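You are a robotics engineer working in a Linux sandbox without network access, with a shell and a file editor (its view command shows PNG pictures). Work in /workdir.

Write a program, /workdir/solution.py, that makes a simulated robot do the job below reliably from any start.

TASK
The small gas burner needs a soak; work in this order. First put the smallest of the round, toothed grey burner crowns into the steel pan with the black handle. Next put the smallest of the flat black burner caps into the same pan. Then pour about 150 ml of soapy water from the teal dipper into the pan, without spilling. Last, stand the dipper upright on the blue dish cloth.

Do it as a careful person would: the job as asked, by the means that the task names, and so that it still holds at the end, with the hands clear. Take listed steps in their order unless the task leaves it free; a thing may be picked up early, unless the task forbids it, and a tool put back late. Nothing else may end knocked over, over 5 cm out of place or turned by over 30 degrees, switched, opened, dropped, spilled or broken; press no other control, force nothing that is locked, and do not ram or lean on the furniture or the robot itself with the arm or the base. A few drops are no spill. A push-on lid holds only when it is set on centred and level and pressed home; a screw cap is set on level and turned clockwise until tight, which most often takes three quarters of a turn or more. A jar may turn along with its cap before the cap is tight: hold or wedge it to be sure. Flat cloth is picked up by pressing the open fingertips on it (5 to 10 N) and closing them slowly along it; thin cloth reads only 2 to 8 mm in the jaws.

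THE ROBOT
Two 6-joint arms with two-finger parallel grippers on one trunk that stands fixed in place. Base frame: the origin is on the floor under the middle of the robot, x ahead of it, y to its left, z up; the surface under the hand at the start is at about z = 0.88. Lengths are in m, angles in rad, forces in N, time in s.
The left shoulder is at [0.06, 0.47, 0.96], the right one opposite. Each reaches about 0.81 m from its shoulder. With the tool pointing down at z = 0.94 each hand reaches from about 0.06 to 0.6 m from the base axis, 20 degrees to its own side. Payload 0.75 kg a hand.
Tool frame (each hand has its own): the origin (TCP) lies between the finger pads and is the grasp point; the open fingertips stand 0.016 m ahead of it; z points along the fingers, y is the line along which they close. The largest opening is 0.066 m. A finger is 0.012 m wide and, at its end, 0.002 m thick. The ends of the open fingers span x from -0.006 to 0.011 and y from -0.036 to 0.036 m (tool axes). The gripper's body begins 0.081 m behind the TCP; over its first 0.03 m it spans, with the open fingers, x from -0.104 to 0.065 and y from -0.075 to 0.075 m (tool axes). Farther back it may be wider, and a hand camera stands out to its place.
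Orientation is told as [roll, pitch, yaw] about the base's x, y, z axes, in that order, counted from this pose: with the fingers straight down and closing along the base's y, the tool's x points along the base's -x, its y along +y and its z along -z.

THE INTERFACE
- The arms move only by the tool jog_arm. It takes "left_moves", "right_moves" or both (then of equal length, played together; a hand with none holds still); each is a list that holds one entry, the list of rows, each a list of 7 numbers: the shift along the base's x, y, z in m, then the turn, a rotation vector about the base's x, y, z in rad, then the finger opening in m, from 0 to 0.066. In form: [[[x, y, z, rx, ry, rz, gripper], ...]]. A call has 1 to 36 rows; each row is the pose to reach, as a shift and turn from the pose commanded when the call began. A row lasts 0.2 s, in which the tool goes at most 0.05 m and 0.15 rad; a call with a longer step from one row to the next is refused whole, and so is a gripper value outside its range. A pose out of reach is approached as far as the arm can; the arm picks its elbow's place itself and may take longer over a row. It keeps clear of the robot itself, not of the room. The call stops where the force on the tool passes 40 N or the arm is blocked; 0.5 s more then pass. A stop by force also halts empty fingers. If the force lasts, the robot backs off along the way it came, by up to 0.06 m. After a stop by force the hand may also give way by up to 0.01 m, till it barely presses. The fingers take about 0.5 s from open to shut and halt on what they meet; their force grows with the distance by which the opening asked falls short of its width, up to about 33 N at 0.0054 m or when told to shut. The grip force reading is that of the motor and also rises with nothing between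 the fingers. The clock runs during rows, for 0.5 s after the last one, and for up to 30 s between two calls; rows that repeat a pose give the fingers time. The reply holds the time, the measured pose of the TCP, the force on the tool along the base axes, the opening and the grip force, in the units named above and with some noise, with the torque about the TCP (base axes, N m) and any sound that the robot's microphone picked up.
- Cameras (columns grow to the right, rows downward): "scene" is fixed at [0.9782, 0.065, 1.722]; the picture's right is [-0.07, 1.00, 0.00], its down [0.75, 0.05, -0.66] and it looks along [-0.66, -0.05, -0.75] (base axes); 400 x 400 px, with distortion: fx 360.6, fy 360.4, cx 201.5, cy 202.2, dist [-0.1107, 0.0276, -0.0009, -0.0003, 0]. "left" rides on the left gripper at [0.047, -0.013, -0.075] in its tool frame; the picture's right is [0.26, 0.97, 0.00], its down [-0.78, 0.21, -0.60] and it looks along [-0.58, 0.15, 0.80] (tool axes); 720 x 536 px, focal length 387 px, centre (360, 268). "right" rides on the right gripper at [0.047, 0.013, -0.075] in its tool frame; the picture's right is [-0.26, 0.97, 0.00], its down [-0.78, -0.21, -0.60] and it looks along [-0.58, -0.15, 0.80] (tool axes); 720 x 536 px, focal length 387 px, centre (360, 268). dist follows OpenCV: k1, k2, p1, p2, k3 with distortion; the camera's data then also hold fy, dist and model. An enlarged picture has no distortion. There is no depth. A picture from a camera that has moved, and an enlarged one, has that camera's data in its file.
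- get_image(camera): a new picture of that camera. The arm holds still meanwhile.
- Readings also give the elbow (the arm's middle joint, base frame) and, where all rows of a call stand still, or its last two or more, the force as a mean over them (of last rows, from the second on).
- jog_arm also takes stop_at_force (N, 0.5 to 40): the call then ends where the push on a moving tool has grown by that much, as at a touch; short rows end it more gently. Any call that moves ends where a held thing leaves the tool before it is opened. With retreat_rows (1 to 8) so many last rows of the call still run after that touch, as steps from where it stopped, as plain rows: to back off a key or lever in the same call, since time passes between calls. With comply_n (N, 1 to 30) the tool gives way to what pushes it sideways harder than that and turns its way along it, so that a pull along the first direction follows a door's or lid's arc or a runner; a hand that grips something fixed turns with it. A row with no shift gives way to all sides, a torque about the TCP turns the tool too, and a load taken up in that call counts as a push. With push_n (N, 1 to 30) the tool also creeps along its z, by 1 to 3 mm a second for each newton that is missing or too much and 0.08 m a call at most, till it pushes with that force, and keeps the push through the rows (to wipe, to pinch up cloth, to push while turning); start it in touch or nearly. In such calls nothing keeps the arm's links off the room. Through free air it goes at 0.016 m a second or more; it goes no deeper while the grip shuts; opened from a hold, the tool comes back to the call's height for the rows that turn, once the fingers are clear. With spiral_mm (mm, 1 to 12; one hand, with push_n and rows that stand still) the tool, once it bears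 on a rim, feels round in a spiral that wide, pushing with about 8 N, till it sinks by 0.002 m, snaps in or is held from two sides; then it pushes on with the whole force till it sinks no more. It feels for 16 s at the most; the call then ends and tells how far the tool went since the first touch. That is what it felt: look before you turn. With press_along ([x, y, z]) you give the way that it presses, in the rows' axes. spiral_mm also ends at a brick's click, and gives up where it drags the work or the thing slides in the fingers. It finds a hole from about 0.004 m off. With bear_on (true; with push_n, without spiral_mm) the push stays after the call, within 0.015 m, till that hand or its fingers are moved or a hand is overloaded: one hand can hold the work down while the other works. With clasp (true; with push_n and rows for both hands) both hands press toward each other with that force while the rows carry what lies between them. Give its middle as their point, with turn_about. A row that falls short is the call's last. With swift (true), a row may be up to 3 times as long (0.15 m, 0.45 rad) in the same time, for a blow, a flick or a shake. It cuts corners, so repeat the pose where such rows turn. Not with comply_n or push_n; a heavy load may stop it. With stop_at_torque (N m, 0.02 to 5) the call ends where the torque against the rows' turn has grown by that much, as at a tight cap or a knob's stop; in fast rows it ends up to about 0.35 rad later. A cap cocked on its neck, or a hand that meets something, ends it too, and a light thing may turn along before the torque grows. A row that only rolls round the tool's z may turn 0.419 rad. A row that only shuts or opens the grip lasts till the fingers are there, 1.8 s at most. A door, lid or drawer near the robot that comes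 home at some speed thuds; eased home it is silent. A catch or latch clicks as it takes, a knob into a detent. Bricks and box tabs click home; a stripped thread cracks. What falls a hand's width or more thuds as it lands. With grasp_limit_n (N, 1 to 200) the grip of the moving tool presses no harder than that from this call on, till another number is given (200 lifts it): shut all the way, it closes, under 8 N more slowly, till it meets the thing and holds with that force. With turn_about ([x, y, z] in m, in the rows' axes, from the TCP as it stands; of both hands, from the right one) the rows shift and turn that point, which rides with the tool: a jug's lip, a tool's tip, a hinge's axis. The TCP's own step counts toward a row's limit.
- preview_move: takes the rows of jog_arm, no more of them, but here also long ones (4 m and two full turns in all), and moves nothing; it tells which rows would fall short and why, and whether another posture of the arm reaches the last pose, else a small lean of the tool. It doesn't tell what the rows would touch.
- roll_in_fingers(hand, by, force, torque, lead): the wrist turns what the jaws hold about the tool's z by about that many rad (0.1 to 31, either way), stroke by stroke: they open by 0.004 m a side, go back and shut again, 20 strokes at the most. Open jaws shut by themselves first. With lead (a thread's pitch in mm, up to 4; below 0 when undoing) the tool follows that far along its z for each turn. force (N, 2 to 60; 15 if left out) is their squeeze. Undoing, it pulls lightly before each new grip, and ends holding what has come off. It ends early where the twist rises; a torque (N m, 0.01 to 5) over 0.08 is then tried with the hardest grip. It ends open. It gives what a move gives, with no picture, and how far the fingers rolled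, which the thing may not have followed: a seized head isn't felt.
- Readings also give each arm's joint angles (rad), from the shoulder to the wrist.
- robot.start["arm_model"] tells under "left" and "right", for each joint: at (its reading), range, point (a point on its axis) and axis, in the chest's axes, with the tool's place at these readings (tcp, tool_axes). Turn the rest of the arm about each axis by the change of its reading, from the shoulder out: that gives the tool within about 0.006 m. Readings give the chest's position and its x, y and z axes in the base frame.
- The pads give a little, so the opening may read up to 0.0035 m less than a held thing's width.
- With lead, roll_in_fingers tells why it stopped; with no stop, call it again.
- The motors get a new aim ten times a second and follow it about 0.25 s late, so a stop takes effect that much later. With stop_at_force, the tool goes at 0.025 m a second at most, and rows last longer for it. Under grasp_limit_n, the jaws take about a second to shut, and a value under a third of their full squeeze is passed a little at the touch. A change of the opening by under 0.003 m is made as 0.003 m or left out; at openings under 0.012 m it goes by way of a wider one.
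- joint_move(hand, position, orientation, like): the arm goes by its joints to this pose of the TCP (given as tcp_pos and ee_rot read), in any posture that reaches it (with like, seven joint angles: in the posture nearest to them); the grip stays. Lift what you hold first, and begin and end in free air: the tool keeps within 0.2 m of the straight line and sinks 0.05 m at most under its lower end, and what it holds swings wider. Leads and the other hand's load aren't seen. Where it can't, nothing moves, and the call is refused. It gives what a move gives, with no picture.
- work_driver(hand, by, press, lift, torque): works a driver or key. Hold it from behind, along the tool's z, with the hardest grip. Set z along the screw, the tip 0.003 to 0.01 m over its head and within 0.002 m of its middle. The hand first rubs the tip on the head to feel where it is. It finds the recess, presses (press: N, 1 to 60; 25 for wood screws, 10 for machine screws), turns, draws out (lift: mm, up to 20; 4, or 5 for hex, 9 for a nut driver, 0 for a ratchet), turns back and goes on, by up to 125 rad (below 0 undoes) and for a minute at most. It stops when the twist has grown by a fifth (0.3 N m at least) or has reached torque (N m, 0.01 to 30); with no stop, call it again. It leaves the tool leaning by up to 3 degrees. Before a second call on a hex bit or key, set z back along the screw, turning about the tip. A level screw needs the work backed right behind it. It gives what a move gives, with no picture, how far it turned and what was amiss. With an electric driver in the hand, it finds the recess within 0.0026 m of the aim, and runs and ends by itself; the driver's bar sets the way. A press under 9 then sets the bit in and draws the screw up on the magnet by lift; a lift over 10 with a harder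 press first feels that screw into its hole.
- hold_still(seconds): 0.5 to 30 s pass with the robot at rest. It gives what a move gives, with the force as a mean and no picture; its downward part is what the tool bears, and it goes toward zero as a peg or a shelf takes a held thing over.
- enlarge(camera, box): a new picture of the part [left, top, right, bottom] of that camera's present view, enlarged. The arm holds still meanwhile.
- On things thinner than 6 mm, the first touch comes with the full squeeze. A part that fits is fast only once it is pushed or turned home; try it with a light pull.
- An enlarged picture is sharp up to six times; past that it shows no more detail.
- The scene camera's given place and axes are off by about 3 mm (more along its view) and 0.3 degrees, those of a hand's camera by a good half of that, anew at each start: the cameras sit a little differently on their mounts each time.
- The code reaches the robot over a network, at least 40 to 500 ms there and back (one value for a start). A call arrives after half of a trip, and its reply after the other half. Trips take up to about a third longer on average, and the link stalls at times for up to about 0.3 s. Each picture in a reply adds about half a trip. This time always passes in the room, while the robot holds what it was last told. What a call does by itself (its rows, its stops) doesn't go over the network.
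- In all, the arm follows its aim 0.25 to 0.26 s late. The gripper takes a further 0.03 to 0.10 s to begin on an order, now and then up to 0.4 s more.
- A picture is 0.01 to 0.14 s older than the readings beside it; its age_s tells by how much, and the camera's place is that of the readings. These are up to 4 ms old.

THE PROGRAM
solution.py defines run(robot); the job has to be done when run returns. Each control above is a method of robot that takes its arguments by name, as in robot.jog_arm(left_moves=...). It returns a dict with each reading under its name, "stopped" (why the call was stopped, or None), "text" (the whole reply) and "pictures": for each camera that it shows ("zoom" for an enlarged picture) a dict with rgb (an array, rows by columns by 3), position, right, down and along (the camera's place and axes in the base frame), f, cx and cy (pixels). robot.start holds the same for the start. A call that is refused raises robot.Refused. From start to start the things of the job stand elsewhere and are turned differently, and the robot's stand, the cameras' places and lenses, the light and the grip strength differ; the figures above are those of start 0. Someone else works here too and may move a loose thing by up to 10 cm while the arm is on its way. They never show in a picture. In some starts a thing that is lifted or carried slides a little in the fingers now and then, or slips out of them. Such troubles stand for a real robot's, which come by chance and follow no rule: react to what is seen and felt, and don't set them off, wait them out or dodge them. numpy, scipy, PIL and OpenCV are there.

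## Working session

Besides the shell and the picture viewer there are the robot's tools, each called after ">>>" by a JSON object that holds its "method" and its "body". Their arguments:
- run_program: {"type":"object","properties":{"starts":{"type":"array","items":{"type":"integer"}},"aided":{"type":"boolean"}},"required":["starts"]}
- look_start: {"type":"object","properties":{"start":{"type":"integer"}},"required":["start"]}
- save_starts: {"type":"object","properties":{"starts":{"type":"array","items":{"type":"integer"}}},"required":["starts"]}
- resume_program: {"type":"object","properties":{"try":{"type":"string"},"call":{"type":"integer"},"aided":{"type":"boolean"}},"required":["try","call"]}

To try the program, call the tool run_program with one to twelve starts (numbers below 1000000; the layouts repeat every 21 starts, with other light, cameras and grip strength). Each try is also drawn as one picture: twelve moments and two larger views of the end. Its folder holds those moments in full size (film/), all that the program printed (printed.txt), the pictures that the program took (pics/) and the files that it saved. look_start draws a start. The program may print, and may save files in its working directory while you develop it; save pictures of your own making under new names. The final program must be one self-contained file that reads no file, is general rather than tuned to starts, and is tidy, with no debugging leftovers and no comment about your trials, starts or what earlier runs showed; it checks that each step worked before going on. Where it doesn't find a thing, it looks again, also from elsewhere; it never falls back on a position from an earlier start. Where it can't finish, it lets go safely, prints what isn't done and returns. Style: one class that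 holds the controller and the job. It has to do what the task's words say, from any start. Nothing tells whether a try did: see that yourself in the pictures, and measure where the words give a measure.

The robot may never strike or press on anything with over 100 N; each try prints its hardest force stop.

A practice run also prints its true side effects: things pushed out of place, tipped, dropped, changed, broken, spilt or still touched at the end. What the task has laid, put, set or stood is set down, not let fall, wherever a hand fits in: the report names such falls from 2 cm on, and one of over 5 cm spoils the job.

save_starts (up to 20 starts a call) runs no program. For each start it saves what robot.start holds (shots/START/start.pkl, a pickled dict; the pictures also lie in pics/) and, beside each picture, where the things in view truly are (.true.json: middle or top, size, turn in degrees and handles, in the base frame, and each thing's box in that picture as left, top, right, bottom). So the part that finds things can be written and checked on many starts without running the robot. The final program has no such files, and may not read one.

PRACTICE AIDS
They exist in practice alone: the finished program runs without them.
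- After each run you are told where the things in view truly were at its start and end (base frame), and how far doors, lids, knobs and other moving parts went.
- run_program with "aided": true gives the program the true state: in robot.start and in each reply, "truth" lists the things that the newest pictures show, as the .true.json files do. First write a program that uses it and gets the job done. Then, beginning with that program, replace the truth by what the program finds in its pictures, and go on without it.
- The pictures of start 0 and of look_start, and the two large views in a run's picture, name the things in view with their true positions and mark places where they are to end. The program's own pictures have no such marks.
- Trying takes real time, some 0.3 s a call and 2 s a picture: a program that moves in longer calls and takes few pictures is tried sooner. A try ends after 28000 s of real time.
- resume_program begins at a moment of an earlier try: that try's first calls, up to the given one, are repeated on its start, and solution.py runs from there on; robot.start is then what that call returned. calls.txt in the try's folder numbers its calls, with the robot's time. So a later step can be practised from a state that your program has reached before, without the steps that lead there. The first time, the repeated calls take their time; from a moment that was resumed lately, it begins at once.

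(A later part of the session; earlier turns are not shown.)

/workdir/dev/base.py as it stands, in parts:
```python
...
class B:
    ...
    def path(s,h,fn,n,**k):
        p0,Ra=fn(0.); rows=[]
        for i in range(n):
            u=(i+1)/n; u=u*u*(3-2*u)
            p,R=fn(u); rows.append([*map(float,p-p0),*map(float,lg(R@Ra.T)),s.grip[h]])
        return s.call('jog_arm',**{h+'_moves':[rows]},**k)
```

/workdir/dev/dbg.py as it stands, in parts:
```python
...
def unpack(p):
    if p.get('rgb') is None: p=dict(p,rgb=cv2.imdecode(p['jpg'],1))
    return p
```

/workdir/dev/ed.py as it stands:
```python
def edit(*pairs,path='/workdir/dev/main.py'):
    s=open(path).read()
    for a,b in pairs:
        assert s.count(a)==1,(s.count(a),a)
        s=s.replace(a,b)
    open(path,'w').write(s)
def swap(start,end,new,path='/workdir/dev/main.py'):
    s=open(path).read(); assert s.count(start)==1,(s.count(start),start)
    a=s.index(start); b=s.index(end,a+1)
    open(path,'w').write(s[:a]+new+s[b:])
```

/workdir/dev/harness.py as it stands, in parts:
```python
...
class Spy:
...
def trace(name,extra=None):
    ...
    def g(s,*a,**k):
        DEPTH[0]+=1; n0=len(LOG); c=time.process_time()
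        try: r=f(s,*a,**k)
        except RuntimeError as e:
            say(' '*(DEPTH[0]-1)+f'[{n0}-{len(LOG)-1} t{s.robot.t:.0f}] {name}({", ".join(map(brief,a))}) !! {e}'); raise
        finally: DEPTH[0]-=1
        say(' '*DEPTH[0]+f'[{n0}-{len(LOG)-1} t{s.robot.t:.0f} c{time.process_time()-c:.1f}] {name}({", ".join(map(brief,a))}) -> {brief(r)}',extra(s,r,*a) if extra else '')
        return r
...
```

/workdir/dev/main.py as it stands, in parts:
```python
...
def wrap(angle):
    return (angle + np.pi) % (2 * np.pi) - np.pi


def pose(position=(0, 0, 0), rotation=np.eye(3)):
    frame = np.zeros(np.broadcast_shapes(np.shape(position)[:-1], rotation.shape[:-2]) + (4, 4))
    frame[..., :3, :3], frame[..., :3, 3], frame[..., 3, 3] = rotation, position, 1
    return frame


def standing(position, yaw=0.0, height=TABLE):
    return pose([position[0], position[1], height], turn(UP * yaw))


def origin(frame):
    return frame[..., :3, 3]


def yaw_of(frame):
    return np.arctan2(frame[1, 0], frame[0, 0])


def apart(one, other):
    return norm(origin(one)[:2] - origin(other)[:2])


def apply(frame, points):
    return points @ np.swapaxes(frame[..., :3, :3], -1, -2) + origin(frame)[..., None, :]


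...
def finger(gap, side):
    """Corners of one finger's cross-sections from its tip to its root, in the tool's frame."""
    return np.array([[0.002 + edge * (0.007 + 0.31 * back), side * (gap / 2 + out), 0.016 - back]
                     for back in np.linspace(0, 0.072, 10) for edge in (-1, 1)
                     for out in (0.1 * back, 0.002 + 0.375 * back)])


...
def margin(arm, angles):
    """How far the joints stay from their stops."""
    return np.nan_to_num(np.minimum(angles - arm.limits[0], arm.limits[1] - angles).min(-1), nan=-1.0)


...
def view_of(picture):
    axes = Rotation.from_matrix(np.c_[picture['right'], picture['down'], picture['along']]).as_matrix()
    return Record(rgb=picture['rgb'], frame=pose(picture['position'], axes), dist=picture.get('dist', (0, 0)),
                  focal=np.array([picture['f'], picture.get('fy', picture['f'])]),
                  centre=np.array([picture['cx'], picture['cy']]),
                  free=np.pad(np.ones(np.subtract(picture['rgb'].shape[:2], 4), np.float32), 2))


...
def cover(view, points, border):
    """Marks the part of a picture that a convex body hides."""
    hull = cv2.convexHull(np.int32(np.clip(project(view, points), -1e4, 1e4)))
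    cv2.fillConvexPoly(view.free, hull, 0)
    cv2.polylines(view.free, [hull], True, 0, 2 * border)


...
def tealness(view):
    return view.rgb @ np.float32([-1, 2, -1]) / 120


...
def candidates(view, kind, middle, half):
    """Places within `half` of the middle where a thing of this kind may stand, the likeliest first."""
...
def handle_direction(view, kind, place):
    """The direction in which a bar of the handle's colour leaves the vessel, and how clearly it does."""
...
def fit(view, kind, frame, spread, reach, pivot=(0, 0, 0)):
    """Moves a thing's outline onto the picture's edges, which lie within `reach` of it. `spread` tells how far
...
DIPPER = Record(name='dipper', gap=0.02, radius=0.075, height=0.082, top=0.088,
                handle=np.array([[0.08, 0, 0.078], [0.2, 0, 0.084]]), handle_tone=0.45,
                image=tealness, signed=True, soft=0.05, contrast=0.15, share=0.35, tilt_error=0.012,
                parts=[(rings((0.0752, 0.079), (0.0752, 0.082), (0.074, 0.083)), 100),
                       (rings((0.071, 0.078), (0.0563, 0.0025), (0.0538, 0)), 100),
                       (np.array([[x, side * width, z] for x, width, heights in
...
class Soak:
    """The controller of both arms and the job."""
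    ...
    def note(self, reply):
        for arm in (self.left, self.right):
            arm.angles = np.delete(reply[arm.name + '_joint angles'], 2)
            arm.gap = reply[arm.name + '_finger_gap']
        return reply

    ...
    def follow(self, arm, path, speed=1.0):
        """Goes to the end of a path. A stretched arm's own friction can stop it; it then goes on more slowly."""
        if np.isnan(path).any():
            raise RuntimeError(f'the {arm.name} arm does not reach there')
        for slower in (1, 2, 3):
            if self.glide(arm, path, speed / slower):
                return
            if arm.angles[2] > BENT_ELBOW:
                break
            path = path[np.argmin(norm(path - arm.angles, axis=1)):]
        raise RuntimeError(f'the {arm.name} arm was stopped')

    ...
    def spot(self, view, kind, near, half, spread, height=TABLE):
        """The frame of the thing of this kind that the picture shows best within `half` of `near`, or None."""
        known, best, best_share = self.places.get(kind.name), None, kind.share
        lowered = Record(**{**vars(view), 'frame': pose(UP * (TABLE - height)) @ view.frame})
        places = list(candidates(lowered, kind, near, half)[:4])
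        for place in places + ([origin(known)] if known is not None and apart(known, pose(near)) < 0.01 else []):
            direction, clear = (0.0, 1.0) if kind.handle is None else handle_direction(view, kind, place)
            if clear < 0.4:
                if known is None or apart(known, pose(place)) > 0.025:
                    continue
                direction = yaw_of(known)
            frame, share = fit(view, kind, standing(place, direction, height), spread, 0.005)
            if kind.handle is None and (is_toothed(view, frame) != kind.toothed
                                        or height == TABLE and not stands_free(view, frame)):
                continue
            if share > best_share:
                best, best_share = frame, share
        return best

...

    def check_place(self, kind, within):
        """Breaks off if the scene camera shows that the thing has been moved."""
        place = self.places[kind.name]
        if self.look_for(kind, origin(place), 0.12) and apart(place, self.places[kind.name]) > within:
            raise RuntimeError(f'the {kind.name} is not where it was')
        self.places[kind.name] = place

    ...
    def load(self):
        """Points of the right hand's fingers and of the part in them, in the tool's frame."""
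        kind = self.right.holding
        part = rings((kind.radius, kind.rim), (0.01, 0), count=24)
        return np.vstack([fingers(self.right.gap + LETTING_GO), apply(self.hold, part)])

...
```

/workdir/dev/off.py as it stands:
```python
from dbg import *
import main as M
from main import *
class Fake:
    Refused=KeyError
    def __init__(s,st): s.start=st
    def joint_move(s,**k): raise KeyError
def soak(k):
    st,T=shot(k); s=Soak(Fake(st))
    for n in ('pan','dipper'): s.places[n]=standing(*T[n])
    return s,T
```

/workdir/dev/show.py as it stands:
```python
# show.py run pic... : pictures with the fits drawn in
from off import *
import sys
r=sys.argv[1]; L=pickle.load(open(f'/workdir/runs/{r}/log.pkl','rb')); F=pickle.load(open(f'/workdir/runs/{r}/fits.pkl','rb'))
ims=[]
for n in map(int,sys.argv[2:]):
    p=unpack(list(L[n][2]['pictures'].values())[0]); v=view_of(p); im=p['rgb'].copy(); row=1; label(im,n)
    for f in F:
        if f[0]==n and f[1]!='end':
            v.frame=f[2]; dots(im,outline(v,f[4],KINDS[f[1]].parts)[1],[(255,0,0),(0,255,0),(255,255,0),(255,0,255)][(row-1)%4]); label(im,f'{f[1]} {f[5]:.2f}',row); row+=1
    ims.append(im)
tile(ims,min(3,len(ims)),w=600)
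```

```bash
cd /workdir/dev; python show.py 032_start101 229 251 274 245 302 234; grep -n -E '^\s*\[(2[2-9][0-9]|30[0-9])-|fit .* pic (2[2-9][0-9]|30[0-9])|>> (2[2-9][0-9])' ../runs/032_start101/trace.txt | sed 's/  */ /g' | cut -c1-230 | head -120
```

```text
440: [220-220 t529 c0.0] move(left, <[0.3869 0.1525 0.9755] y-67 l28.6>, 0.4, 0.002) -> None miss [1.3 1. 0.4] [0.1 0. 0.3] F [2.5, -1.5, 6.7] m 0.11
441: . fit dipper pic 221 <[0.3378 0.2452 0.88 ] y-65 l0.0> share 0.25
442: . fit dipper pic 221 <[0.3412 0.26 0.88 ] y-68 l0.0> share 0.26
443: [221-221 t529 c0.1] look_for(dipper, [0.3408 0.2602 0.8803], 0.12) -> False err [nan nan nan] yaw -66.8
444: [221-221 t529 c0.1] check_place(dipper, 0.012) -> None 
445: [222-224 t535 c0.0] move(left, <[0.3784 0.1723 0.936 ] y-67 l28.6>, 0.4, 0.002) -> None miss [-0.5 -1.8 3.4] [-0.5 -0.1 -0.2] F [-12.8, 15.4, -2.8] m 0.15
446: . fit dipper pic 225 <[0.3413 0.2609 0.88 ] y-68 l0.0> share 0.24
447: . fit dipper pic 225 <[0.3413 0.2608 0.88 ] y-68 l0.0> share 0.24
448: [225-225 t535 c0.1] look_for(dipper, [0.3408 0.2602 0.8803], 0.12) -> False err [nan nan nan] yaw -66.8
449: [225-225 t535 c0.1] check_place(dipper, 0.012) -> None 
450: [226-226 t538 c0.0] grip(left, 0) -> None gap 0.0192 F [-8.3, 11.8, 0.2] z 0.9403
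451: . fit dipper pic 227 <[0.3412 0.26 0.8807] y-68 l0.1> share 0.29
452: [227-227 t538 c0.1] watch_dipper() -> view D <[0.3412 0.26 0.8807] y-68 l0.1> gap 0.0192
453: [228-228 t542 c0.0] move(left, <[0.3778 0.1705 0.9683] y-67 l28.2>, 0.15, 0.006) -> None miss [ 1.3 -0.8 -2.4] [ 0.1 -0.1 -0.3] F [10.8, -11.3, -10.6] m 0.17
454: . fit dipper pic 229 <[0.344 0.252 0.8987] y-68 l3.0> share 0.20
455: . fit dipper pic 229 <[0.3435 0.2517 0.8986] y-68 l3.4> share 0.21
456: . fit dipper pic 229 <[0.3389 0.2459 0.8948] y-64 l4.0> share 0.12
457: . fit dipper pic 229 <[0.3458 0.2495 0.9022] y-68 l2.8> share 0.20
458: . fit dipper pic 229 <[0.3416 0.2531 0.8958] y-68 l3.4> share 0.20
459: . fit dipper pic 229 <[0.3556 0.2628 0.9133] y-71 l2.4> share 0.09
460: . fit dipper pic 229 <[0.3302 0.2562 0.9185] y-64 l3.5> share 0.12
461: . fit dipper pic 229 <[0.3606 0.2505 0.8847] y-72 l6.9> share 0.10
462: . fit dipper pic 229 <[0.3368 0.2475 0.8917] y-64 l3.9> share 0.14
463: . fit dipper pic 229 <[0.3551 0.2366 0.8678] y-68 l12.5> share 0.11
464: . fit dipper pic 229 <[0.358 0.2404 0.8704] y-70 l11.5> share 0.11
465: . fit dipper pic 229 <[0.3417 0.2308 0.8675] y-64 l12.6> share 0.09
466: . fit dipper pic 229 <[0.3592 0.2199 0.8494] y-68 l19.7> share 0.06
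467: . fit dipper pic 229 <[0.3771 0.2259 0.8502] y-75 l21.3> share 0.04
468: . fit dipper pic 229 <[0.3457 0.2196 0.8531] y-63 l17.9> share 0.07
469: . fit dipper pic 229 <[0.3542 0.2083 0.8398] y-66 l24.8> share 0.04
470: . fit dipper pic 229 <[0.3762 0.212 0.8376] y-73 l26.2> share 0.00
471: . fit dipper pic 229 <[0.3551 0.2046 0.8382] y-64 l26.1> share 0.04
472: [229-229 t542 c0.9] watch_dipper() -> None D <[0.345 0.255 0.9001] y-68 l3.3> gap 0.0192
474: [230-229 t542 c0.0] plan_pour() -> 0.5236 
475: . fit pan pic 230 <[ 0.437 -0.0661 0.88 ] y-1 l0.0> share 0.70
476: . fit pan pic 230 <[ 0.4497 -0.1184 0.88 ] y21 l0.0> share 0.15
477: . fit pan pic 230 <[ 0.3188 -0.0025 0.88 ] y169 l0.0> share 0.19
478: . fit pan pic 230 <[0.5478 0.0111 0.88 ] y-155 l0.0> share 0.11
479: . fit pan pic 230 <[ 0.437 -0.0662 0.88 ] y-2 l0.0> share 0.72
480: [230-230 t542 c0.3] look_for(pan, [ 0.437 -0.0658 0.88 ], 0.12) -> True err [nan nan nan] yaw -1.8
481: [230-230 t542 c0.3] check_place(pan, 0.012) -> None 
482: . fit dipper pic 233 <[0.3139 0.1677 0.8839] y-153 l3.8> share 0.88
483: [233-233 t557 c0.1] watch_dipper() -> view D <[0.3139 0.1677 0.8839] y-153 l3.8> gap 0.0243
484: [234-235 t561 c0.0] move(left, <[0.2451 0.1213 0.9841] y-152 l35.2>, 0.3, 0.003) -> None miss [-1.9 1.3 -1.9] [ 0.3 0.4 -0.1] F [2.9, -14.9, -8.0] m 0.74
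485: [231-235 t561 c0.1] bring([..], 0.6) -> None D <[0.3233 0.1664 0.9028] y-154 l0.5> gap 0.0243
486: . fit dipper pic 236 <[0.3102 0.1623 0.8887] y-155 l9.9> share 0.86
487: [236-236 t561 c0.1] watch_dipper() -> view D <[0.3102 0.1623 0.8887] y-155 l9.9> gap 0.0243
488: [237-237 t565 c0.0] move(left, <[0.242 0.1226 0.9794] y-150 l44.8>, 0.3, 0.004) -> None miss [ 0.5 -0.3 1.2] [-0. 0.3 0. ] F [0.8, 0.4, -1.1] m 0.70
489: . fit dipper pic 238 <[0.3228 0.1655 0.9008] y-154 l0.8> share 0.88
490: [238-238 t565 c0.0] watch_dipper() -> view D <[0.3228 0.1655 0.9008] y-154 l0.8> gap 0.0243
491: [239-239 t568 c0.0] move(left, <[0.2422 0.1224 0.9645] y-150 l45.3>, 0.3, 0.004) -> None miss [ 0.6 0.8 -0. ] [-0.2 -0. 0.1] F [1.2, 1.8, -0.8] m 0.73
492: . fit dipper pic 240 <[0.3236 0.167 0.8861] y-154 l0.2> share 0.89
493: [240-240 t568 c0.1] watch_dipper() -> view D <[0.3236 0.167 0.8861] y-154 l0.2> gap 0.0243
494: [241-241 t570 c0.0] move(left, <[0.2425 0.1225 0.9573] y-150 l45.3>, 0.12) -> None miss [-1.6 -0.2 1. ] [ 0. -0.3 -0. ] F [-0.4, -0.1, 2.1] m 0.74
495: . fit dipper pic 242 <[0.3223 0.1669 0.8797] y-154 l0.2> share 0.88
496: [242-242 t570 c0.0] watch_dipper() -> view D <[0.3223 0.1669 0.8797] y-154 l0.2> gap 0.0243
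497: [243-243 t573 c0.0] grip(left, 0.066) -> None gap 0.066 F [-0.3, 0.0, 3.2] z 0.9596
498: [244-244 t576 c0.0] move(left, <[0.1758 0.0953 1.0286] y-150 l46.4>, 0.5) -> None miss [-0.4 -0.1 -2.3] [-0. 1. -0.] F [2.2, 13.1, -3.6] m 0.46
499: [236-244 t576 c0.3] set_down(<[0.3233 0.1664 0.88 ] y-154 l0.0>) -> None 
500: [230-244 t576] carry(<[ 0.3677 -0.1058 0.972 ] y120 l0.0>) !! the dipper slid in the hand
501: [230-244 t576] hover(0.5236) !! the dipper slid in the hand
503: [245-245 t583 c0.0] travel(left, <[0.26 0.4701 1.13 ] y180 l0.0>) -> None miss [0.9 2.8 2.4] [-0. -0.4 0.2] F [11.0, -1.6, 5.5] m 0.32
504:[245-245 t583 c0.0] draw_back() -> None 
505: [246-246 t585 c0.0] grip(left, 0.066) -> None gap 0.066 F [9.2, -0.6, 5.0] z 1.1324
506: . fit pan pic 247 <[ 0.4369 -0.0659 0.88 ] y2 l0.0> share 0.78
507: . fit pan pic 247 <[ 0.4369 -0.0659 0.88 ] y2 l0.0> share 0.78
508: [247-247 t585 c0.1] look_for(pan, [ 0.437 -0.0658 0.88 ], 0.02) -> True err [nan nan nan] yaw 2.1
509: [247-247 t585 c0.1] find(pan) -> None 
510: . fit dipper pic 248 <[0.3224 0.1666 0.88 ] y-151 l0.0> share 0.84
511: . fit dipper pic 248 <[0.3224 0.1666 0.88 ] y-151 l0.0> share 0.84
512: [248-248 t585 c0.1] look_for(dipper, [0.3223 0.1669 0.88 ], 0.02) -> True err [nan nan nan] yaw -151.0
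513: [248-248 t585 c0.1] find(dipper) -> None 
514: [249-249 t593 c0.0] travel(left, <[0.1843 0.09 1.0498] y-151 l28.6>) -> None miss [-6.1 0.8 -2.9] [ 0.3 0.1 -0.4] F [0.5, -3.0, 5.9] m 0.44
515: [250-250 t594 c0.0] move(left, <[0.1843 0.09 1.0498] y-151 l28.6>, 0.5, 0.003) -> None miss [-0.1 -1.1 1.8] [-0.1 0.1 -0.1] F [-1.8, 15.8, -6.8] m 0.43
516: . fit dipper pic 251 <[0.3221 0.1675 0.8797] y14 l0.3> share 0.62
517: . fit dipper pic 251 <[0.3221 0.1675 0.8797] y14 l0.3> share 0.62
518: [251-251 t594 c0.2] sight(left, dipper) -> True err [nan nan nan] yaw 14.1 dq [ 0.1 0.4 -0.1 -0. 2.4 -1.3] T [ 3.2 -4.6 2.4] m [-0.3 -1.5 -0.4]
519: [252-256 t617 c0.0] move(left, <[0.4544 0.2001 1.0102] y14 l28.6>, 0.5, 0.003) -> None miss [0.2 0.9 2.6] [-27.8 -6.8 -52.4] F [-0.6, -0.4, 2.3] m 0.02
520: . fit dipper pic 257 <[0.322 0.1658 0.8794] y13 l1.2> share 0.73
521: . fit dipper pic 257 <[0.322 0.1658 0.8794] y13 l1.2> share 0.73
522: [257-257 t617 c0.2] sight(left, dipper) -> True err [nan nan nan] yaw 12.8 dq [ 0.1 0.3 -0.1 -0. 2.4 -1.8] T [ 2.9 -4.1 1.6] m [-0.4 -1.1 -0.4]
523: [258-260 t623 c0.0] move(left, <[0.4357 0.1923 0.975 ] y13 l28.6>, 0.4, 0.002) -> None miss [ 0.3 -0.8 3.8] [-26.6 -6.4 -50.1] F [9.2, -5.6, -1.7] m 0.01
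524: . fit dipper pic 261 <[0.3223 0.1664 0.88 ] y-151 l0.0> share 0.87
525: . fit dipper pic 261 <[0.322 0.165 0.88 ] y-152 l0.0> share 0.89
526: . fit dipper pic 261 <[0.3473 0.1361 0.88 ] y-165 l0.0> share 0.12
527: . fit dipper pic 261 <[0.2292 0.0553 0.88 ] y75 l0.0> share 0.16
528: . fit dipper pic 261 <[0.3223 0.1664 0.88 ] y-151 l0.0> share 0.87
529: [261-261 t623 c0.3] look_for(dipper, [0.3215 0.1663 0.8798], 0.12) -> True err [nan nan nan] yaw -151.6
530: [261-261 t623 c0.3] check_place(dipper, 0.012) -> None 
531: [262-264 t630 c0.0] move(left, <[0.4147 0.1875 0.9355] y13 l28.6>, 0.4, 0.002) -> None miss [-2. -0.2 -1.1] [-26. -5.6 -48.6] F [19.0, -9.8, -0.6] m 0.02
532: . fit dipper pic 265 <[0.3073 0.1654 0.88 ] y-152 l0.0> share 0.82
533: . fit dipper pic 265 <[0.3059 0.1613 0.88 ] y-154 l0.0> share 0.74
534: . fit dipper pic 265 <[0.3315 0.1367 0.88 ] y-166 l0.0> share 0.12
535: . fit dipper pic 265 <[0.2146 0.0542 0.88 ] y74 l0.0> share 0.21
536: . fit dipper pic 265 <[0.3073 0.1655 0.88 ] y-152 l0.0> share 0.82
537: [265-265 t630 c0.3] look_for(dipper, [0.3215 0.1663 0.8798], 0.12) -> True err [nan nan nan] yaw -152.3
538: [265-265 t630] check_place(dipper, 0.012) !! the dipper is not where it was
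539: [246-265 t630] take_dipper() !! the dipper is not where it was
540:[246-265 t630] pour() !! the dipper is not where it was
541: [266-266 t635 c0.0] move(left, <[0.4504 0.2016 1.0259] y-49 l23.8>, 0.5) -> None miss [-0.1 -0.4 1.8] [-0.1 -0.3 -0.4] F [-22.2, 10.0, -8.3] m 0.06
542: [267-268 t646 c0.0] travel(left, <[0.26 0.4701 1.13 ] y180 l0.0>) -> None miss [ 2. -1.5 2.8] [-0.1 -0.3 0. ] F [9.4, -1.8, 8.2] m 0.32
543:[266-268 t646 c0.0] draw_back() -> None 
544: [269-269 t647 c0.0] grip(left, 0.066) -> None gap 0.066 F [8.1, -0.4, 7.4] z 1.1326
545: . fit pan pic 270 <[ 0.4369 -0.0658 0.88 ] y2 l0.0> share 0.79
546: . fit pan pic 270 <[ 0.4369 -0.0658 0.88 ] y2 l0.0> share 0.79
547: [270-270 t647 c0.1] look_for(pan, [ 0.4369 -0.0659 0.88 ], 0.02) -> True err [nan nan nan] yaw 2.0
548: [270-270 t647 c0.1] find(pan) -> None 
549: . fit dipper pic 271 <[0.3075 0.1657 0.88 ] y-152 l0.0> share 0.82
550: . fit dipper pic 271 <[0.3075 0.1657 0.88 ] y-152 l0.0> share 0.82
551: [271-271 t647 c0.1] look_for(dipper, [0.3073 0.1654 0.88 ], 0.02) -> True err [nan nan nan] yaw -152.2
552: [271-271 t647 c0.1] find(dipper) -> None 
553: [272-272 t655 c0.0] travel(left, <[0.1677 0.0922 1.0498] y-152 l28.6>) -> None miss [-3.6 0.5 0.4] [-0.2 -0.1 -0.4] F [-0.7, -0.6, 5.7] m 0.43
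554: [273-273 t656 c0.0] move(left, <[0.1677 0.0922 1.0498] y-152 l28.6>, 0.5, 0.003) -> None miss [ 1.4 -1.4 0.1] [-0.2 -0.1 0.2] F [-2.3, 15.5, -5.6] m 0.43
555: . fit dipper pic 274 <[0.308 0.1661 0.8807] y14 l0.2> share 0.60
556: . fit dipper pic 274 <[0.308 0.1661 0.8807] y14 l0.2> share 0.60
557: [274-274 t656 c0.2] sight(left, dipper) -> True err [nan nan nan] yaw 13.5 dq [ 0.1 0.3 -0.1 -0. 2.4 -1.8] T [ 2.7 -4.1 1.7] m [-0.4 -1.1 -0.4]
558: [275-279 t679 c0.0] move(left, <[0.4403 0.1977 1.0106] y14 l28.6>, 0.5, 0.003) -> None miss [ 0.3 1.6 -1.3] [-27.7 -6.4 -52. ] F [0.4, -0.4, 2.0] m 0.02
559: . fit dipper pic 280 <[0.3071 0.1657 0.8795] y12 l0.9> share 0.72
560: . fit dipper pic 280 <[0.3072 0.1658 0.8795] y15 l0.9> share 0.70
561: [280-280 t679 c0.2] sight(left, dipper) -> True err [nan nan nan] yaw 12.3 dq [ 0.1 0.2 -0.1 -0.1 2.4 -2. ] T [ 2.6 -4. 1.4] m [-0.4 -0.9 -0.3]Traceback (most recent call last):
  File "/workdir/dev/show.py", line 7, in <module>
    p=unpack(list(L[n][2]['pictures'].values())[0]); v=view_of(p); im=p['rgb'].copy(); row=1; label(im,n)
             ~~~~~~~~~~~~~~~~~~~~~~~~~~~~~~~~~~^^^
IndexError: list index out of range
```

View /tmp/m.png

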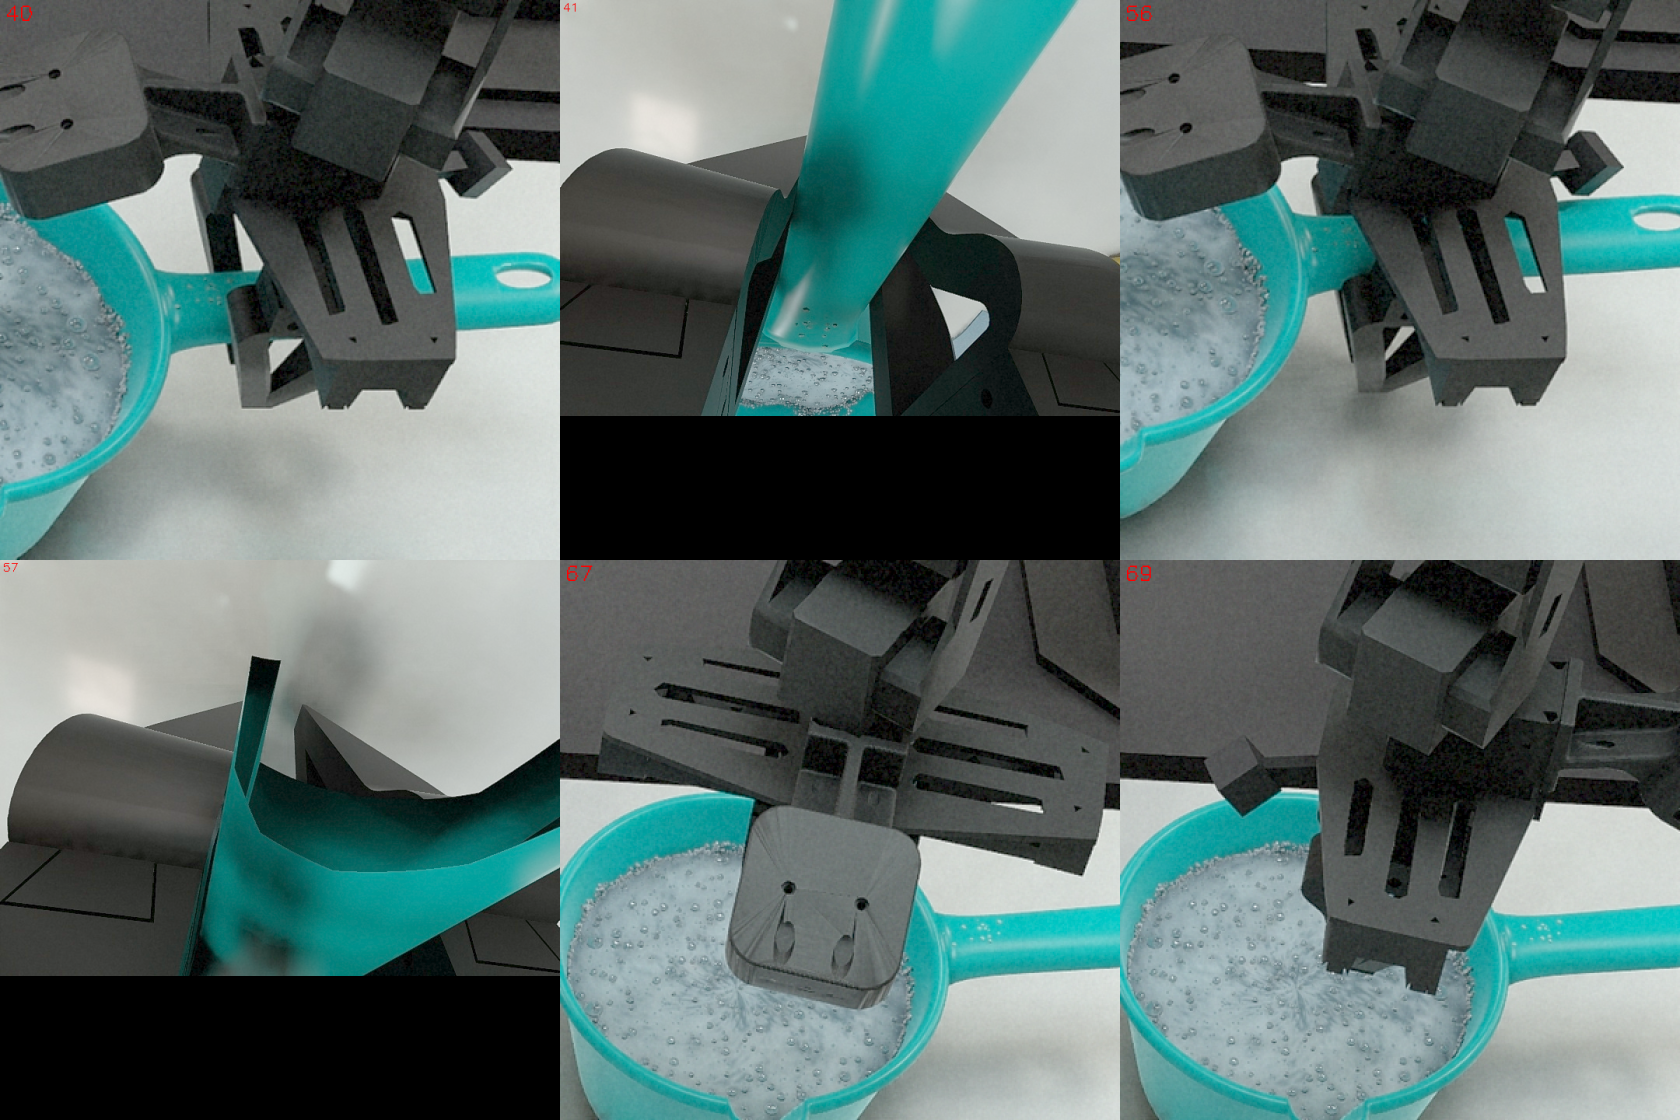

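```bash
cd /workdir/dev; python show.py 032_start101 221 229 233 251 257 274
```

```text
(no output)
```

View /tmp/m.png

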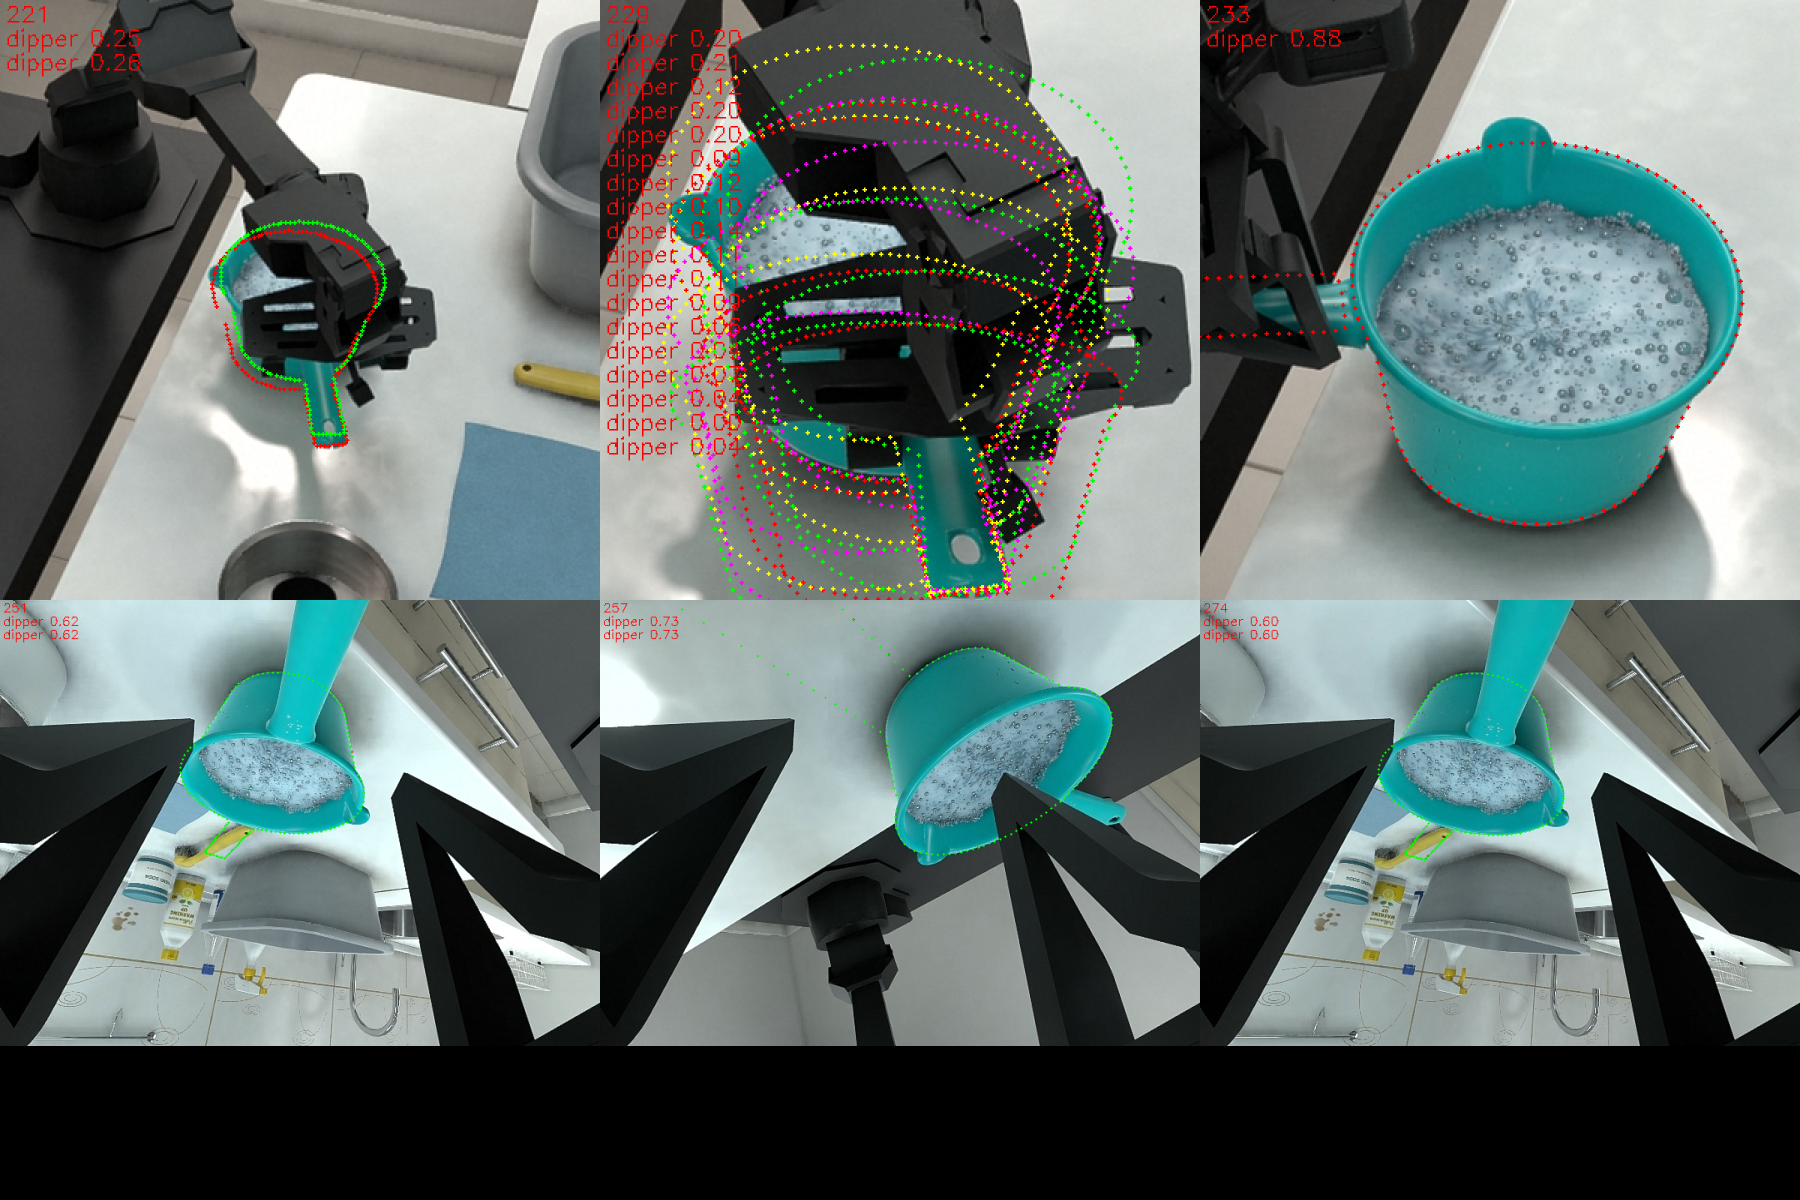

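```bash
cd /workdir/dev; cat off.py; cat t51.py | head -40; python - <<'E'
import re,glob
import numpy as np
for f in sorted(glob.glob('/workdir/runs/0[23][0-9]_start*/trace.txt')):
    if int(f.split('/')[-2][:3])<27: continue
    for l in open(f):
        m=re.search(r'(move|travel)\(.* miss \[(.*?)\] \[(.*?)\] F .* m (\S+)',l)
        if m:
            a=np.array(m.group(2).split(),float); b=np.array(m.group(3).split(),float)
            if np.linalg.norm(b)>3 or np.linalg.norm(a)>20: print(f.split('/')[-2],re.sub(' +',' ',l.strip())[:190])
E
```

```text
from dbg import *
import main as M
from main import *
class Fake:
    Refused=KeyError
    def __init__(s,st): s.start=st
    def joint_move(s,**k): raise KeyError
def soak(k):
    st,T=shot(k); s=Soak(Fake(st))
    for n in ('pan','dipper'): s.places[n]=standing(*T[n])
    return s,T
from off import *
import glob,re,sys
np.set_printoptions(precision=0,suppress=True,linewidth=200)
for d in sorted(sum([glob.glob(f'/workdir/runs/{p}*') for p in sys.argv[1:]],[])):
    L=pickle.load(open(d+'/log.pkl','rb')); F=pickle.load(open(d+'/fits.pkl','rb'))
    st=dict(L[0][2]); st['pictures']={c:unpack(p) for c,p in st['pictures'].items()}
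    s=Soak(Fake(st)); out=[]; first=None; R=lambda n:[x[2] for x in L[:n+1] if 'left_joint angles' in x[2]][-1]
    ns=[int(m) for m in re.findall(r'\[(\d+)-\d+ t\d+ c[\d.]+\] see_cloth',open(d+'/trace.txt').read())]
    for n in ns[:5]:
        s.note(R(n)); s.scene_shift=F[-1][2]; s.places={'pan':F[-1][3]['pan'],'dipper':[f for f in F if f[1]=='dipper' and f[0]<n and f[5]>.28][-1][4]}
        hold=R(n)['left_finger_gap']<.03
        if hold:
            m,fr=[(f[0],f[4]) for f in F if f[1]=='dipper' and f[0]<n and f[5]>.28][-1]
            s.note(R(m)); h=inv(s.tool(s.left))@fr; s.note(R(n)); s.places['dipper']=s.tool(s.left)@h
        s.overview=lambda:s.scene_view(unpack(L[n][2]['pictures']['scene']))
        P=s.see_cloth()
        if first is None: first=P.mean(0); out.append(f'{first[:2]*1e3}')
        out.append(f'near {norm(P-first,axis=1).min()*1e3:.0f} mean {norm(P.mean(0)-first)*1e3:.0f} ptp {np.ptp(P,axis=0).max()*1e3:.0f}' if len(P) else 'none')
    print(d[-12:],' | '.join(out))
027_start58 [168-168 t434 c0.0] travel(right, <[ 0.26 -0.4699 1.13 ] y180 l0.0>) -> None miss [ 5.1 -11.5 -3.8] [-3.9 1.1 -5.3] F [10.3, 0.8, 5.7] m 0.27
032_start101 [252-256 t617 c0.0] move(left, <[0.4544 0.2001 1.0102] y14 l28.6>, 0.5, 0.003) -> None miss [0.2 0.9 2.6] [-27.8 -6.8 -52.4] F [-0.6, -0.4, 2.3] m 0.02
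032_start101 [258-260 t623 c0.0] move(left, <[0.4357 0.1923 0.975 ] y13 l28.6>, 0.4, 0.002) -> None miss [ 0.3 -0.8 3.8] [-26.6 -6.4 -50.1] F [9.2, -5.6, -1.7] m 0.01
032_start101 [262-264 t630 c0.0] move(left, <[0.4147 0.1875 0.9355] y13 l28.6>, 0.4, 0.002) -> None miss [-2. -0.2 -1.1] [-26. -5.6 -48.6] F [19.0, -9.8, -0.6] m 0.02
032_start101 [275-279 t679 c0.0] move(left, <[0.4403 0.1977 1.0106] y14 l28.6>, 0.5, 0.003) -> None miss [ 0.3 1.6 -1.3] [-27.7 -6.4 -52. ] F [0.4, -0.4, 2.0] m 0.02
032_start101 [281-283 t686 c0.0] move(left, <[0.4214 0.1906 0.975 ] y12 l28.6>, 0.4, 0.002) -> None miss [-1.5 0.2 -1.4] [-26.6 -5.6 -50.2] F [18.5, -10.7, 0.9] m 0.02
032_start101 [285-287 t692 c0.0] move(left, <[0.4003 0.1861 0.9355] y12 l28.6>, 0.4, 0.002) -> None miss [-0.2 0.8 -1.5] [-26. -5.7 -48.5] F [3.0, -1.9, 4.9] m 0.02
032_start101 [303-307 t758 c0.0] move(left, <[0.4262 0.1961 1.0105] y14 l28.6>, 0.5, 0.003) -> None miss [-0.1 0.7 -1.1] [-28. -6.5 -52.2] F [-13.3, 5.9, -1.6] m 0.02
032_start101 [309-311 t764 c0.0] move(left, <[0.4064 0.1933 0.975 ] y14 l28.6>, 0.4, 0.002) -> None miss [-0.3 1.2 -0. ] [-27.3 -6.8 -51. ] F [19.3, -11.6, 1.1] m 0.02
032_start101 [324-328 t818 c0.0] move(left, <[0.4167 0.1988 1.0103] y15 l28.6>, 0.5, 0.003) -> None miss [-0.2 0.4 2.3] [-28.2 -7.8 -53.7] F [9.3, -4.1, -4.1] m 0.02
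032_start101 [330-332 t825 c0.0] move(left, <[0.3984 0.1907 0.9749] y14 l28.6>, 0.4, 0.002) -> None miss [-2.5 0.1 -0.4] [-27.5 -6.3 -51.5] F [1.4, -1.2, 2.6] m 0.02
032_start101 [334-336 t831 c0.0] move(left, <[0.3775 0.1855 0.9355] y14 l28.6>, 0.4, 0.002) -> None miss [ 0.9 -1.5 1.5] [-26.5 -7.1 -50.8] F [-0.4, -0.7, -5.6] m 0.02
032_start101 [351-355 t892 c0.1] move(left, <[0.3867 0.1895 0.9754] y14 l28.6>, 0.4, 0.002) -> None miss [-2.4 -1.5 -0.4] [-27. -6.8 -52.3] F [0.2, 1.2, 3.9] m 0.01
```

```bash
cd /workdir/dev; cp main.py main_v8.py; python - <<'E'
from ed import *
edit(
("""    return view.rgb @ np.float32([-1, 2, -1]) / 120
""","""    return np.minimum(view.rgb @ np.float32([-1, 2, -1]), view.rgb @ np.float32([-2, 2, 0])) / 120
"""),
("""        if np.isnan(path).any():
            raise RuntimeError(f'the {arm.name} arm does not reach there')
""","""        if margin(arm, path[-1]) < -0.15 or np.isnan(path).any():
            raise RuntimeError(f'the {arm.name} arm does not reach there')
"""),
("""        places = list(candidates(lowered, kind, near, half)[:4])
        for place in places + ([origin(known)] if known is not None and apart(known, pose(near)) < 0.01 else []):
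            direction, clear = (0.0, 1.0) if kind.handle is None else handle_direction(view, kind, place)
            if clear < 0.4:
                if known is None or apart(known, pose(place)) > 0.025:
                    continue
                direction = yaw_of(known)
            frame, share = fit(view, kind, standing(place, direction, height), spread, 0.005)
""","""        guesses = [(origin(known), yaw_of(known))] if known is not None and apart(known, pose(near)) < 0.01 else []
        for place in candidates(lowered, kind, near, half)[:4]:
            direction, clear = (0.0, 1.0) if kind.handle is None else handle_direction(view, kind, place)
            if clear > 0.4:
                guesses.append((place, direction))
            elif known is not None and apart(known, pose(place)) < 0.025:
                guesses.append((place, yaw_of(known)))
        for place, direction in guesses:
            frame, share = fit(view, kind, standing(place, direction, height), spread, 0.005)
"""),
)
E
grep -n "apart(place, self.places" main.py; cat dbg.py | head -40
```

```text
662:        if self.look_for(kind, origin(place), 0.12) and apart(place, self.places[kind.name]) > within:
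813:            if not seen or apart(place, self.places[kind.name]) > 0.015:
import pickle,glob,json,sys
sys.path.insert(0,'/workdir/dev')
import numpy as np,cv2
np.set_printoptions(precision=4,suppress=True,linewidth=180)
def logs(pat):
    for f in sorted(glob.glob(f'/workdir/runs/{pat}/log.pkl')): yield f.split('/')[-2],pickle.load(open(f,'rb'))
def tile(ims,cols,out='/tmp/m.png',w=None):
    if w: ims=[cv2.resize(i,(w,i.shape[0]*w//i.shape[1]),interpolation=cv2.INTER_AREA) for i in ims]
    h=max(i.shape[0] for i in ims); w=max(i.shape[1] for i in ims); rows=(len(ims)+cols-1)//cols
    W=np.zeros((h*rows,w*cols,3),np.uint8)
    for k,i in enumerate(ims):
        if i.ndim==2: i=np.dstack([i]*3)
        W[k//cols*h:k//cols*h+i.shape[0],k%cols*w:k%cols*w+i.shape[1]]=i
    cv2.imwrite(out,W[...,::-1])
def dots(im,uv,col,k=1):
    for u in np.reshape(uv,(-1,2)):
        if np.all(np.abs(u)<5000): cv2.circle(im,(int(u[0]*k),int(u[1]*k)),1,col,-1)
def label(im,t,row=0): cv2.putText(im,str(t),(3,14+16*row),0,.5,(255,0,0),1)
def hd(a): return np.array([np.cos(a),np.sin(a),0])
def true_things(truth):
    T={t['name']:t for t in truth}; o={}
    for n,k,d in [('milk pan','pan',.16),('water dipper','dipper',.135)]:
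        if n in T:
            t=T[n]; y=np.radians(t['yaw']); P=np.array(t['handles'][0])-d*hd(y); P[2]=.88; o[k]=(P,y)
    for n,k in [('small burner cap','cap'),('small burner crown','crown'),('dish cloth','cloth')]:
        if n in T: P=np.array(T[n]['centre']); P[2]=.88; o[k]=(P,0.)
    return o
def shot(s):
    st=pickle.load(open(f'/workdir/shots/{s}/start.pkl','rb'))
    return st,true_things(json.load(open(f'/workdir/shots/{s}/pics/000_scene.true.json'))['things'])
def unpack(p):
    if p.get('rgb') is None: p=dict(p,rgb=cv2.imdecode(p['jpg'],1))
    return p
```

```bash
cd /workdir/dev; python - <<'E'
from ed import *
edit(
("""        guesses = [(origin(known), yaw_of(known))] if known is not None and apart(known, pose(near)) < 0.01 else []
""","""        guesses = []
"""),
("""        for place, direction in guesses:
""","""        if known is not None and apart(known, pose(near)) < 0.01:
            guesses.append((origin(known), yaw_of(known)))
        for place, direction in guesses:
"""),
("""                best, best_share = frame, share
""","""                best, best_share = frame, share + 0.02
"""),
("""    def check_place(self, kind, within):
""","""    def has_left(self, kind, place, within):
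        \"\"\"Whether the thing was last seen over `within` off the place; for the dipper, a turn counts too.\"\"\"
        now = self.places[kind.name]
        return apart(place, now) > within or kind is DIPPER and abs(wrap(yaw_of(now) - yaw_of(place))) > 0.15

    def check_place(self, kind, within):
"""),
("and apart(place, self.places[kind.name]) > within:","and self.has_left(kind, place, within):"),
("if not seen or apart(place, self.places[kind.name]) > 0.015:","if not seen or self.has_left(kind, place, 0.015):"),
)
E
cat > t53.py <<'E'
# replays every hand-camera sight of the dipper with the present spot(), with and without the known place
from off import *
import glob,re,sys
for d in sorted(sum([glob.glob(f'/workdir/runs/{p}*') for p in sys.argv[1:]],[])):
    L=pickle.load(open(d+'/log.pkl','rb')); F=pickle.load(open(d+'/fits.pkl','rb'))
    st=dict(L[0][2]); st['pictures']={c:unpack(p) for c,p in st['pictures'].items()}
    s=Soak(Fake(st)); out=[]; R=lambda n:[x[2] for x in L[:n+1] if 'left_joint angles' in x[2]][-1]
    ns=[int(m) for m in re.findall(r'\[(\d+)-\d+ t\d+ c[\d.]+\] sight\(left, dipper',open(d+'/trace.txt').read())]
    for n in ns[:9]:
        s.note(R(n)); fs=[f for f in F if f[0]==n]
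        if not fs: continue
        ref=max([f for f in F if f[1]=='dipper' and f[0]<n and 'zoom' in L[f[0]][2]['pictures'] and f[5]>.4 and f[0]==max(g[0] for g in F if g[1]=='dipper' and g[0]<n and g[5]>.4 and 'zoom' in L[g[0]][2]['pictures'])],key=lambda f:f[5])[4]
        v=view_of(unpack(L[n][2]['pictures']['left'])); v.frame=fs[0][2]
        arm=s.left; tool=v.frame@inv(arm.mount)
        for side in (-1,1): cover(v,apply(tool,finger(arm.gap,side)),12)
        sure=ns.index(n)>=3; tilt=.02 if sure else .07; spread=(0.01,0.01,.004 if sure else .015,tilt,tilt,.05)
        r=[]
        for known in (ref,None):
            s.places={} if known is None else {'dipper':known}
            f=s.spot(v,DIPPER,origin(ref),0.12,spread)
            r.append('none' if f is None else f'{np.degrees(wrap(yaw_of(f)-yaw_of(ref))):.0f}')
        out.append('/'.join(r))
    print(d[-12:],' '.join(out),flush=True)
E
python t53.py 032 030
```

```text
030_start112 -1/-1 -1/-1 -1/none -1/-1 -0/-0
030_start113 -3/none -2/none -2/none -1/-1 -1/-1
030_start114 -0/none -1/none -0/none 0/0 0/0
030_start115 -0/none -1/none -0/none 0/0 0/0 1/1 1/1
030_start116 -0/-0 1/none 1/1 1/1 1/1
030_start117 -1/none -0/none 0/none 1/1 1/1
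030_start118 -1/none -3/-3 -2/-2 -2/-2 -2/-2
030_start119 -2/-2 -2/-2 -2/none -2/-2 -1/-1
030_start120 -0/none 0/none 0/0 1/1 1/1 0/0 0/0 -0/-0 -0/-0
030_start121 1/1 1/1 1/none 1/1 1/1
030_start122 1/1 2/2 2/2 2/2 2/2
030_start123 4/4 6/6 5/none 4/4 2/2
032_start101 2/2 1/1 2/2 1/1 1/1 0/0 1/none 0/0 -0/noneTraceback (most recent call last):
  File "/workdir/dev/t53.py", line 12, in <module>
    ref=max([f for f in F if f[1]=='dipper' and f[0]<n and 'zoom' in L[f[0]][2]['pictures'] and f[5]>.4 and f[0]==max(g[0] for g in F if g[1]=='dipper' and g[0]<n and g[5]>.4 and 'zoom' in L[g[0]][2]['pictures'])],key=lambda f:f[5])[4]
        ~~~^^^^^^^^^^^^^^^^^^^^^^^^^^^^^^^^^^^^^^^^^^^^^^^^^^^^^^^^^^^^^^^^^^^^^^^^^^^^^^^^^^^^^^^^^^^^^^^^^^^^^^^^^^^^^^^^^^^^^^^^^^^^^^^^^^^^^^^^^^^^^^^^^^^^^^^^^^^^^^^^^^^^^^^^^^^^^^^^^^^^^^^^^^^^^^^^^^^^^^^^^^^^^^^^^^^^^^^^^^^^^
ValueError: max() iterable argument is empty
```

```bash
cd /workdir/dev; ls ../runs | grep ^032; grep -E "fit dipper|\(dipper|range_scene" ../runs/032_start110/trace.txt | sed 's/  */ /g' | head -20 | cut -c1-150
```

```text
032_start101
032_start110
032_start111
032_start115
032_start120
032_start48
032_start55
032_start61
 [6-6 t9 c0.0] look_for(dipper, [0.291 0.207 0.962], 0.075) -> False 
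 [8-8 t9 c0.1] look_for(dipper, [0.291 0.207 0.962], 0.075) -> False 
 . fit dipper pic 16 <[0.2708 0.2134 0.8708] y73 l4.1> share 0.82
 . fit dipper pic 16 <[0.3547 0.3167 0.8834] y-165 l1.1> share 0.09
 . fit dipper pic 16 <[0.3676 0.3462 0.8739] y-108 l0.5> share 0.11
 [3-16 t27 c1.0] find(dipper) -> None 
 . fit dipper pic 17 <[0.2929 0.2061 0.879 ] y73 l0.0> share 0.49
 [17-17 t27 c0.1] range_scene() -> None [0. 0. 0.]
 . fit dipper pic 18 <[0.2924 0.2068 0.88 ] y77 l0.0> share 0.82
 . fit dipper pic 18 <[0.2924 0.2068 0.88 ] y77 l0.0> share 0.82
 [18-18 t27 c0.1] look_for(dipper, [0.2946 0.2129 0.8801], 0.02) -> True err [nan nan nan] yaw 76.9
 [18-18 t27 c0.1] find(dipper) -> None 
 . fit dipper pic 105 <[0.2923 0.2067 0.88 ] y77 l0.0> share 0.71
 . fit dipper pic 105 <[0.2923 0.2067 0.88 ] y77 l0.0> share 0.71
 [105-105 t225 c0.1] look_for(dipper, [0.2924 0.2068 0.88 ], 0.02) -> True err [nan nan nan] yaw 76.9
 [105-105 t225 c0.1] find(dipper) -> None 
 . fit dipper pic 107 <[0.2948 0.2139 0.8812] y73 l0.6> share 0.79
 . fit dipper pic 107 <[0.3834 0.3114 0.8947] y-112 l2.8> share 0.14
 . fit dipper pic 107 <[0.2948 0.2139 0.8812] y73 l0.6> share 0.79
 . fit dipper pic 109 <[0.2992 0.2092 0.8822] y74 l0.9> share 0.86
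```

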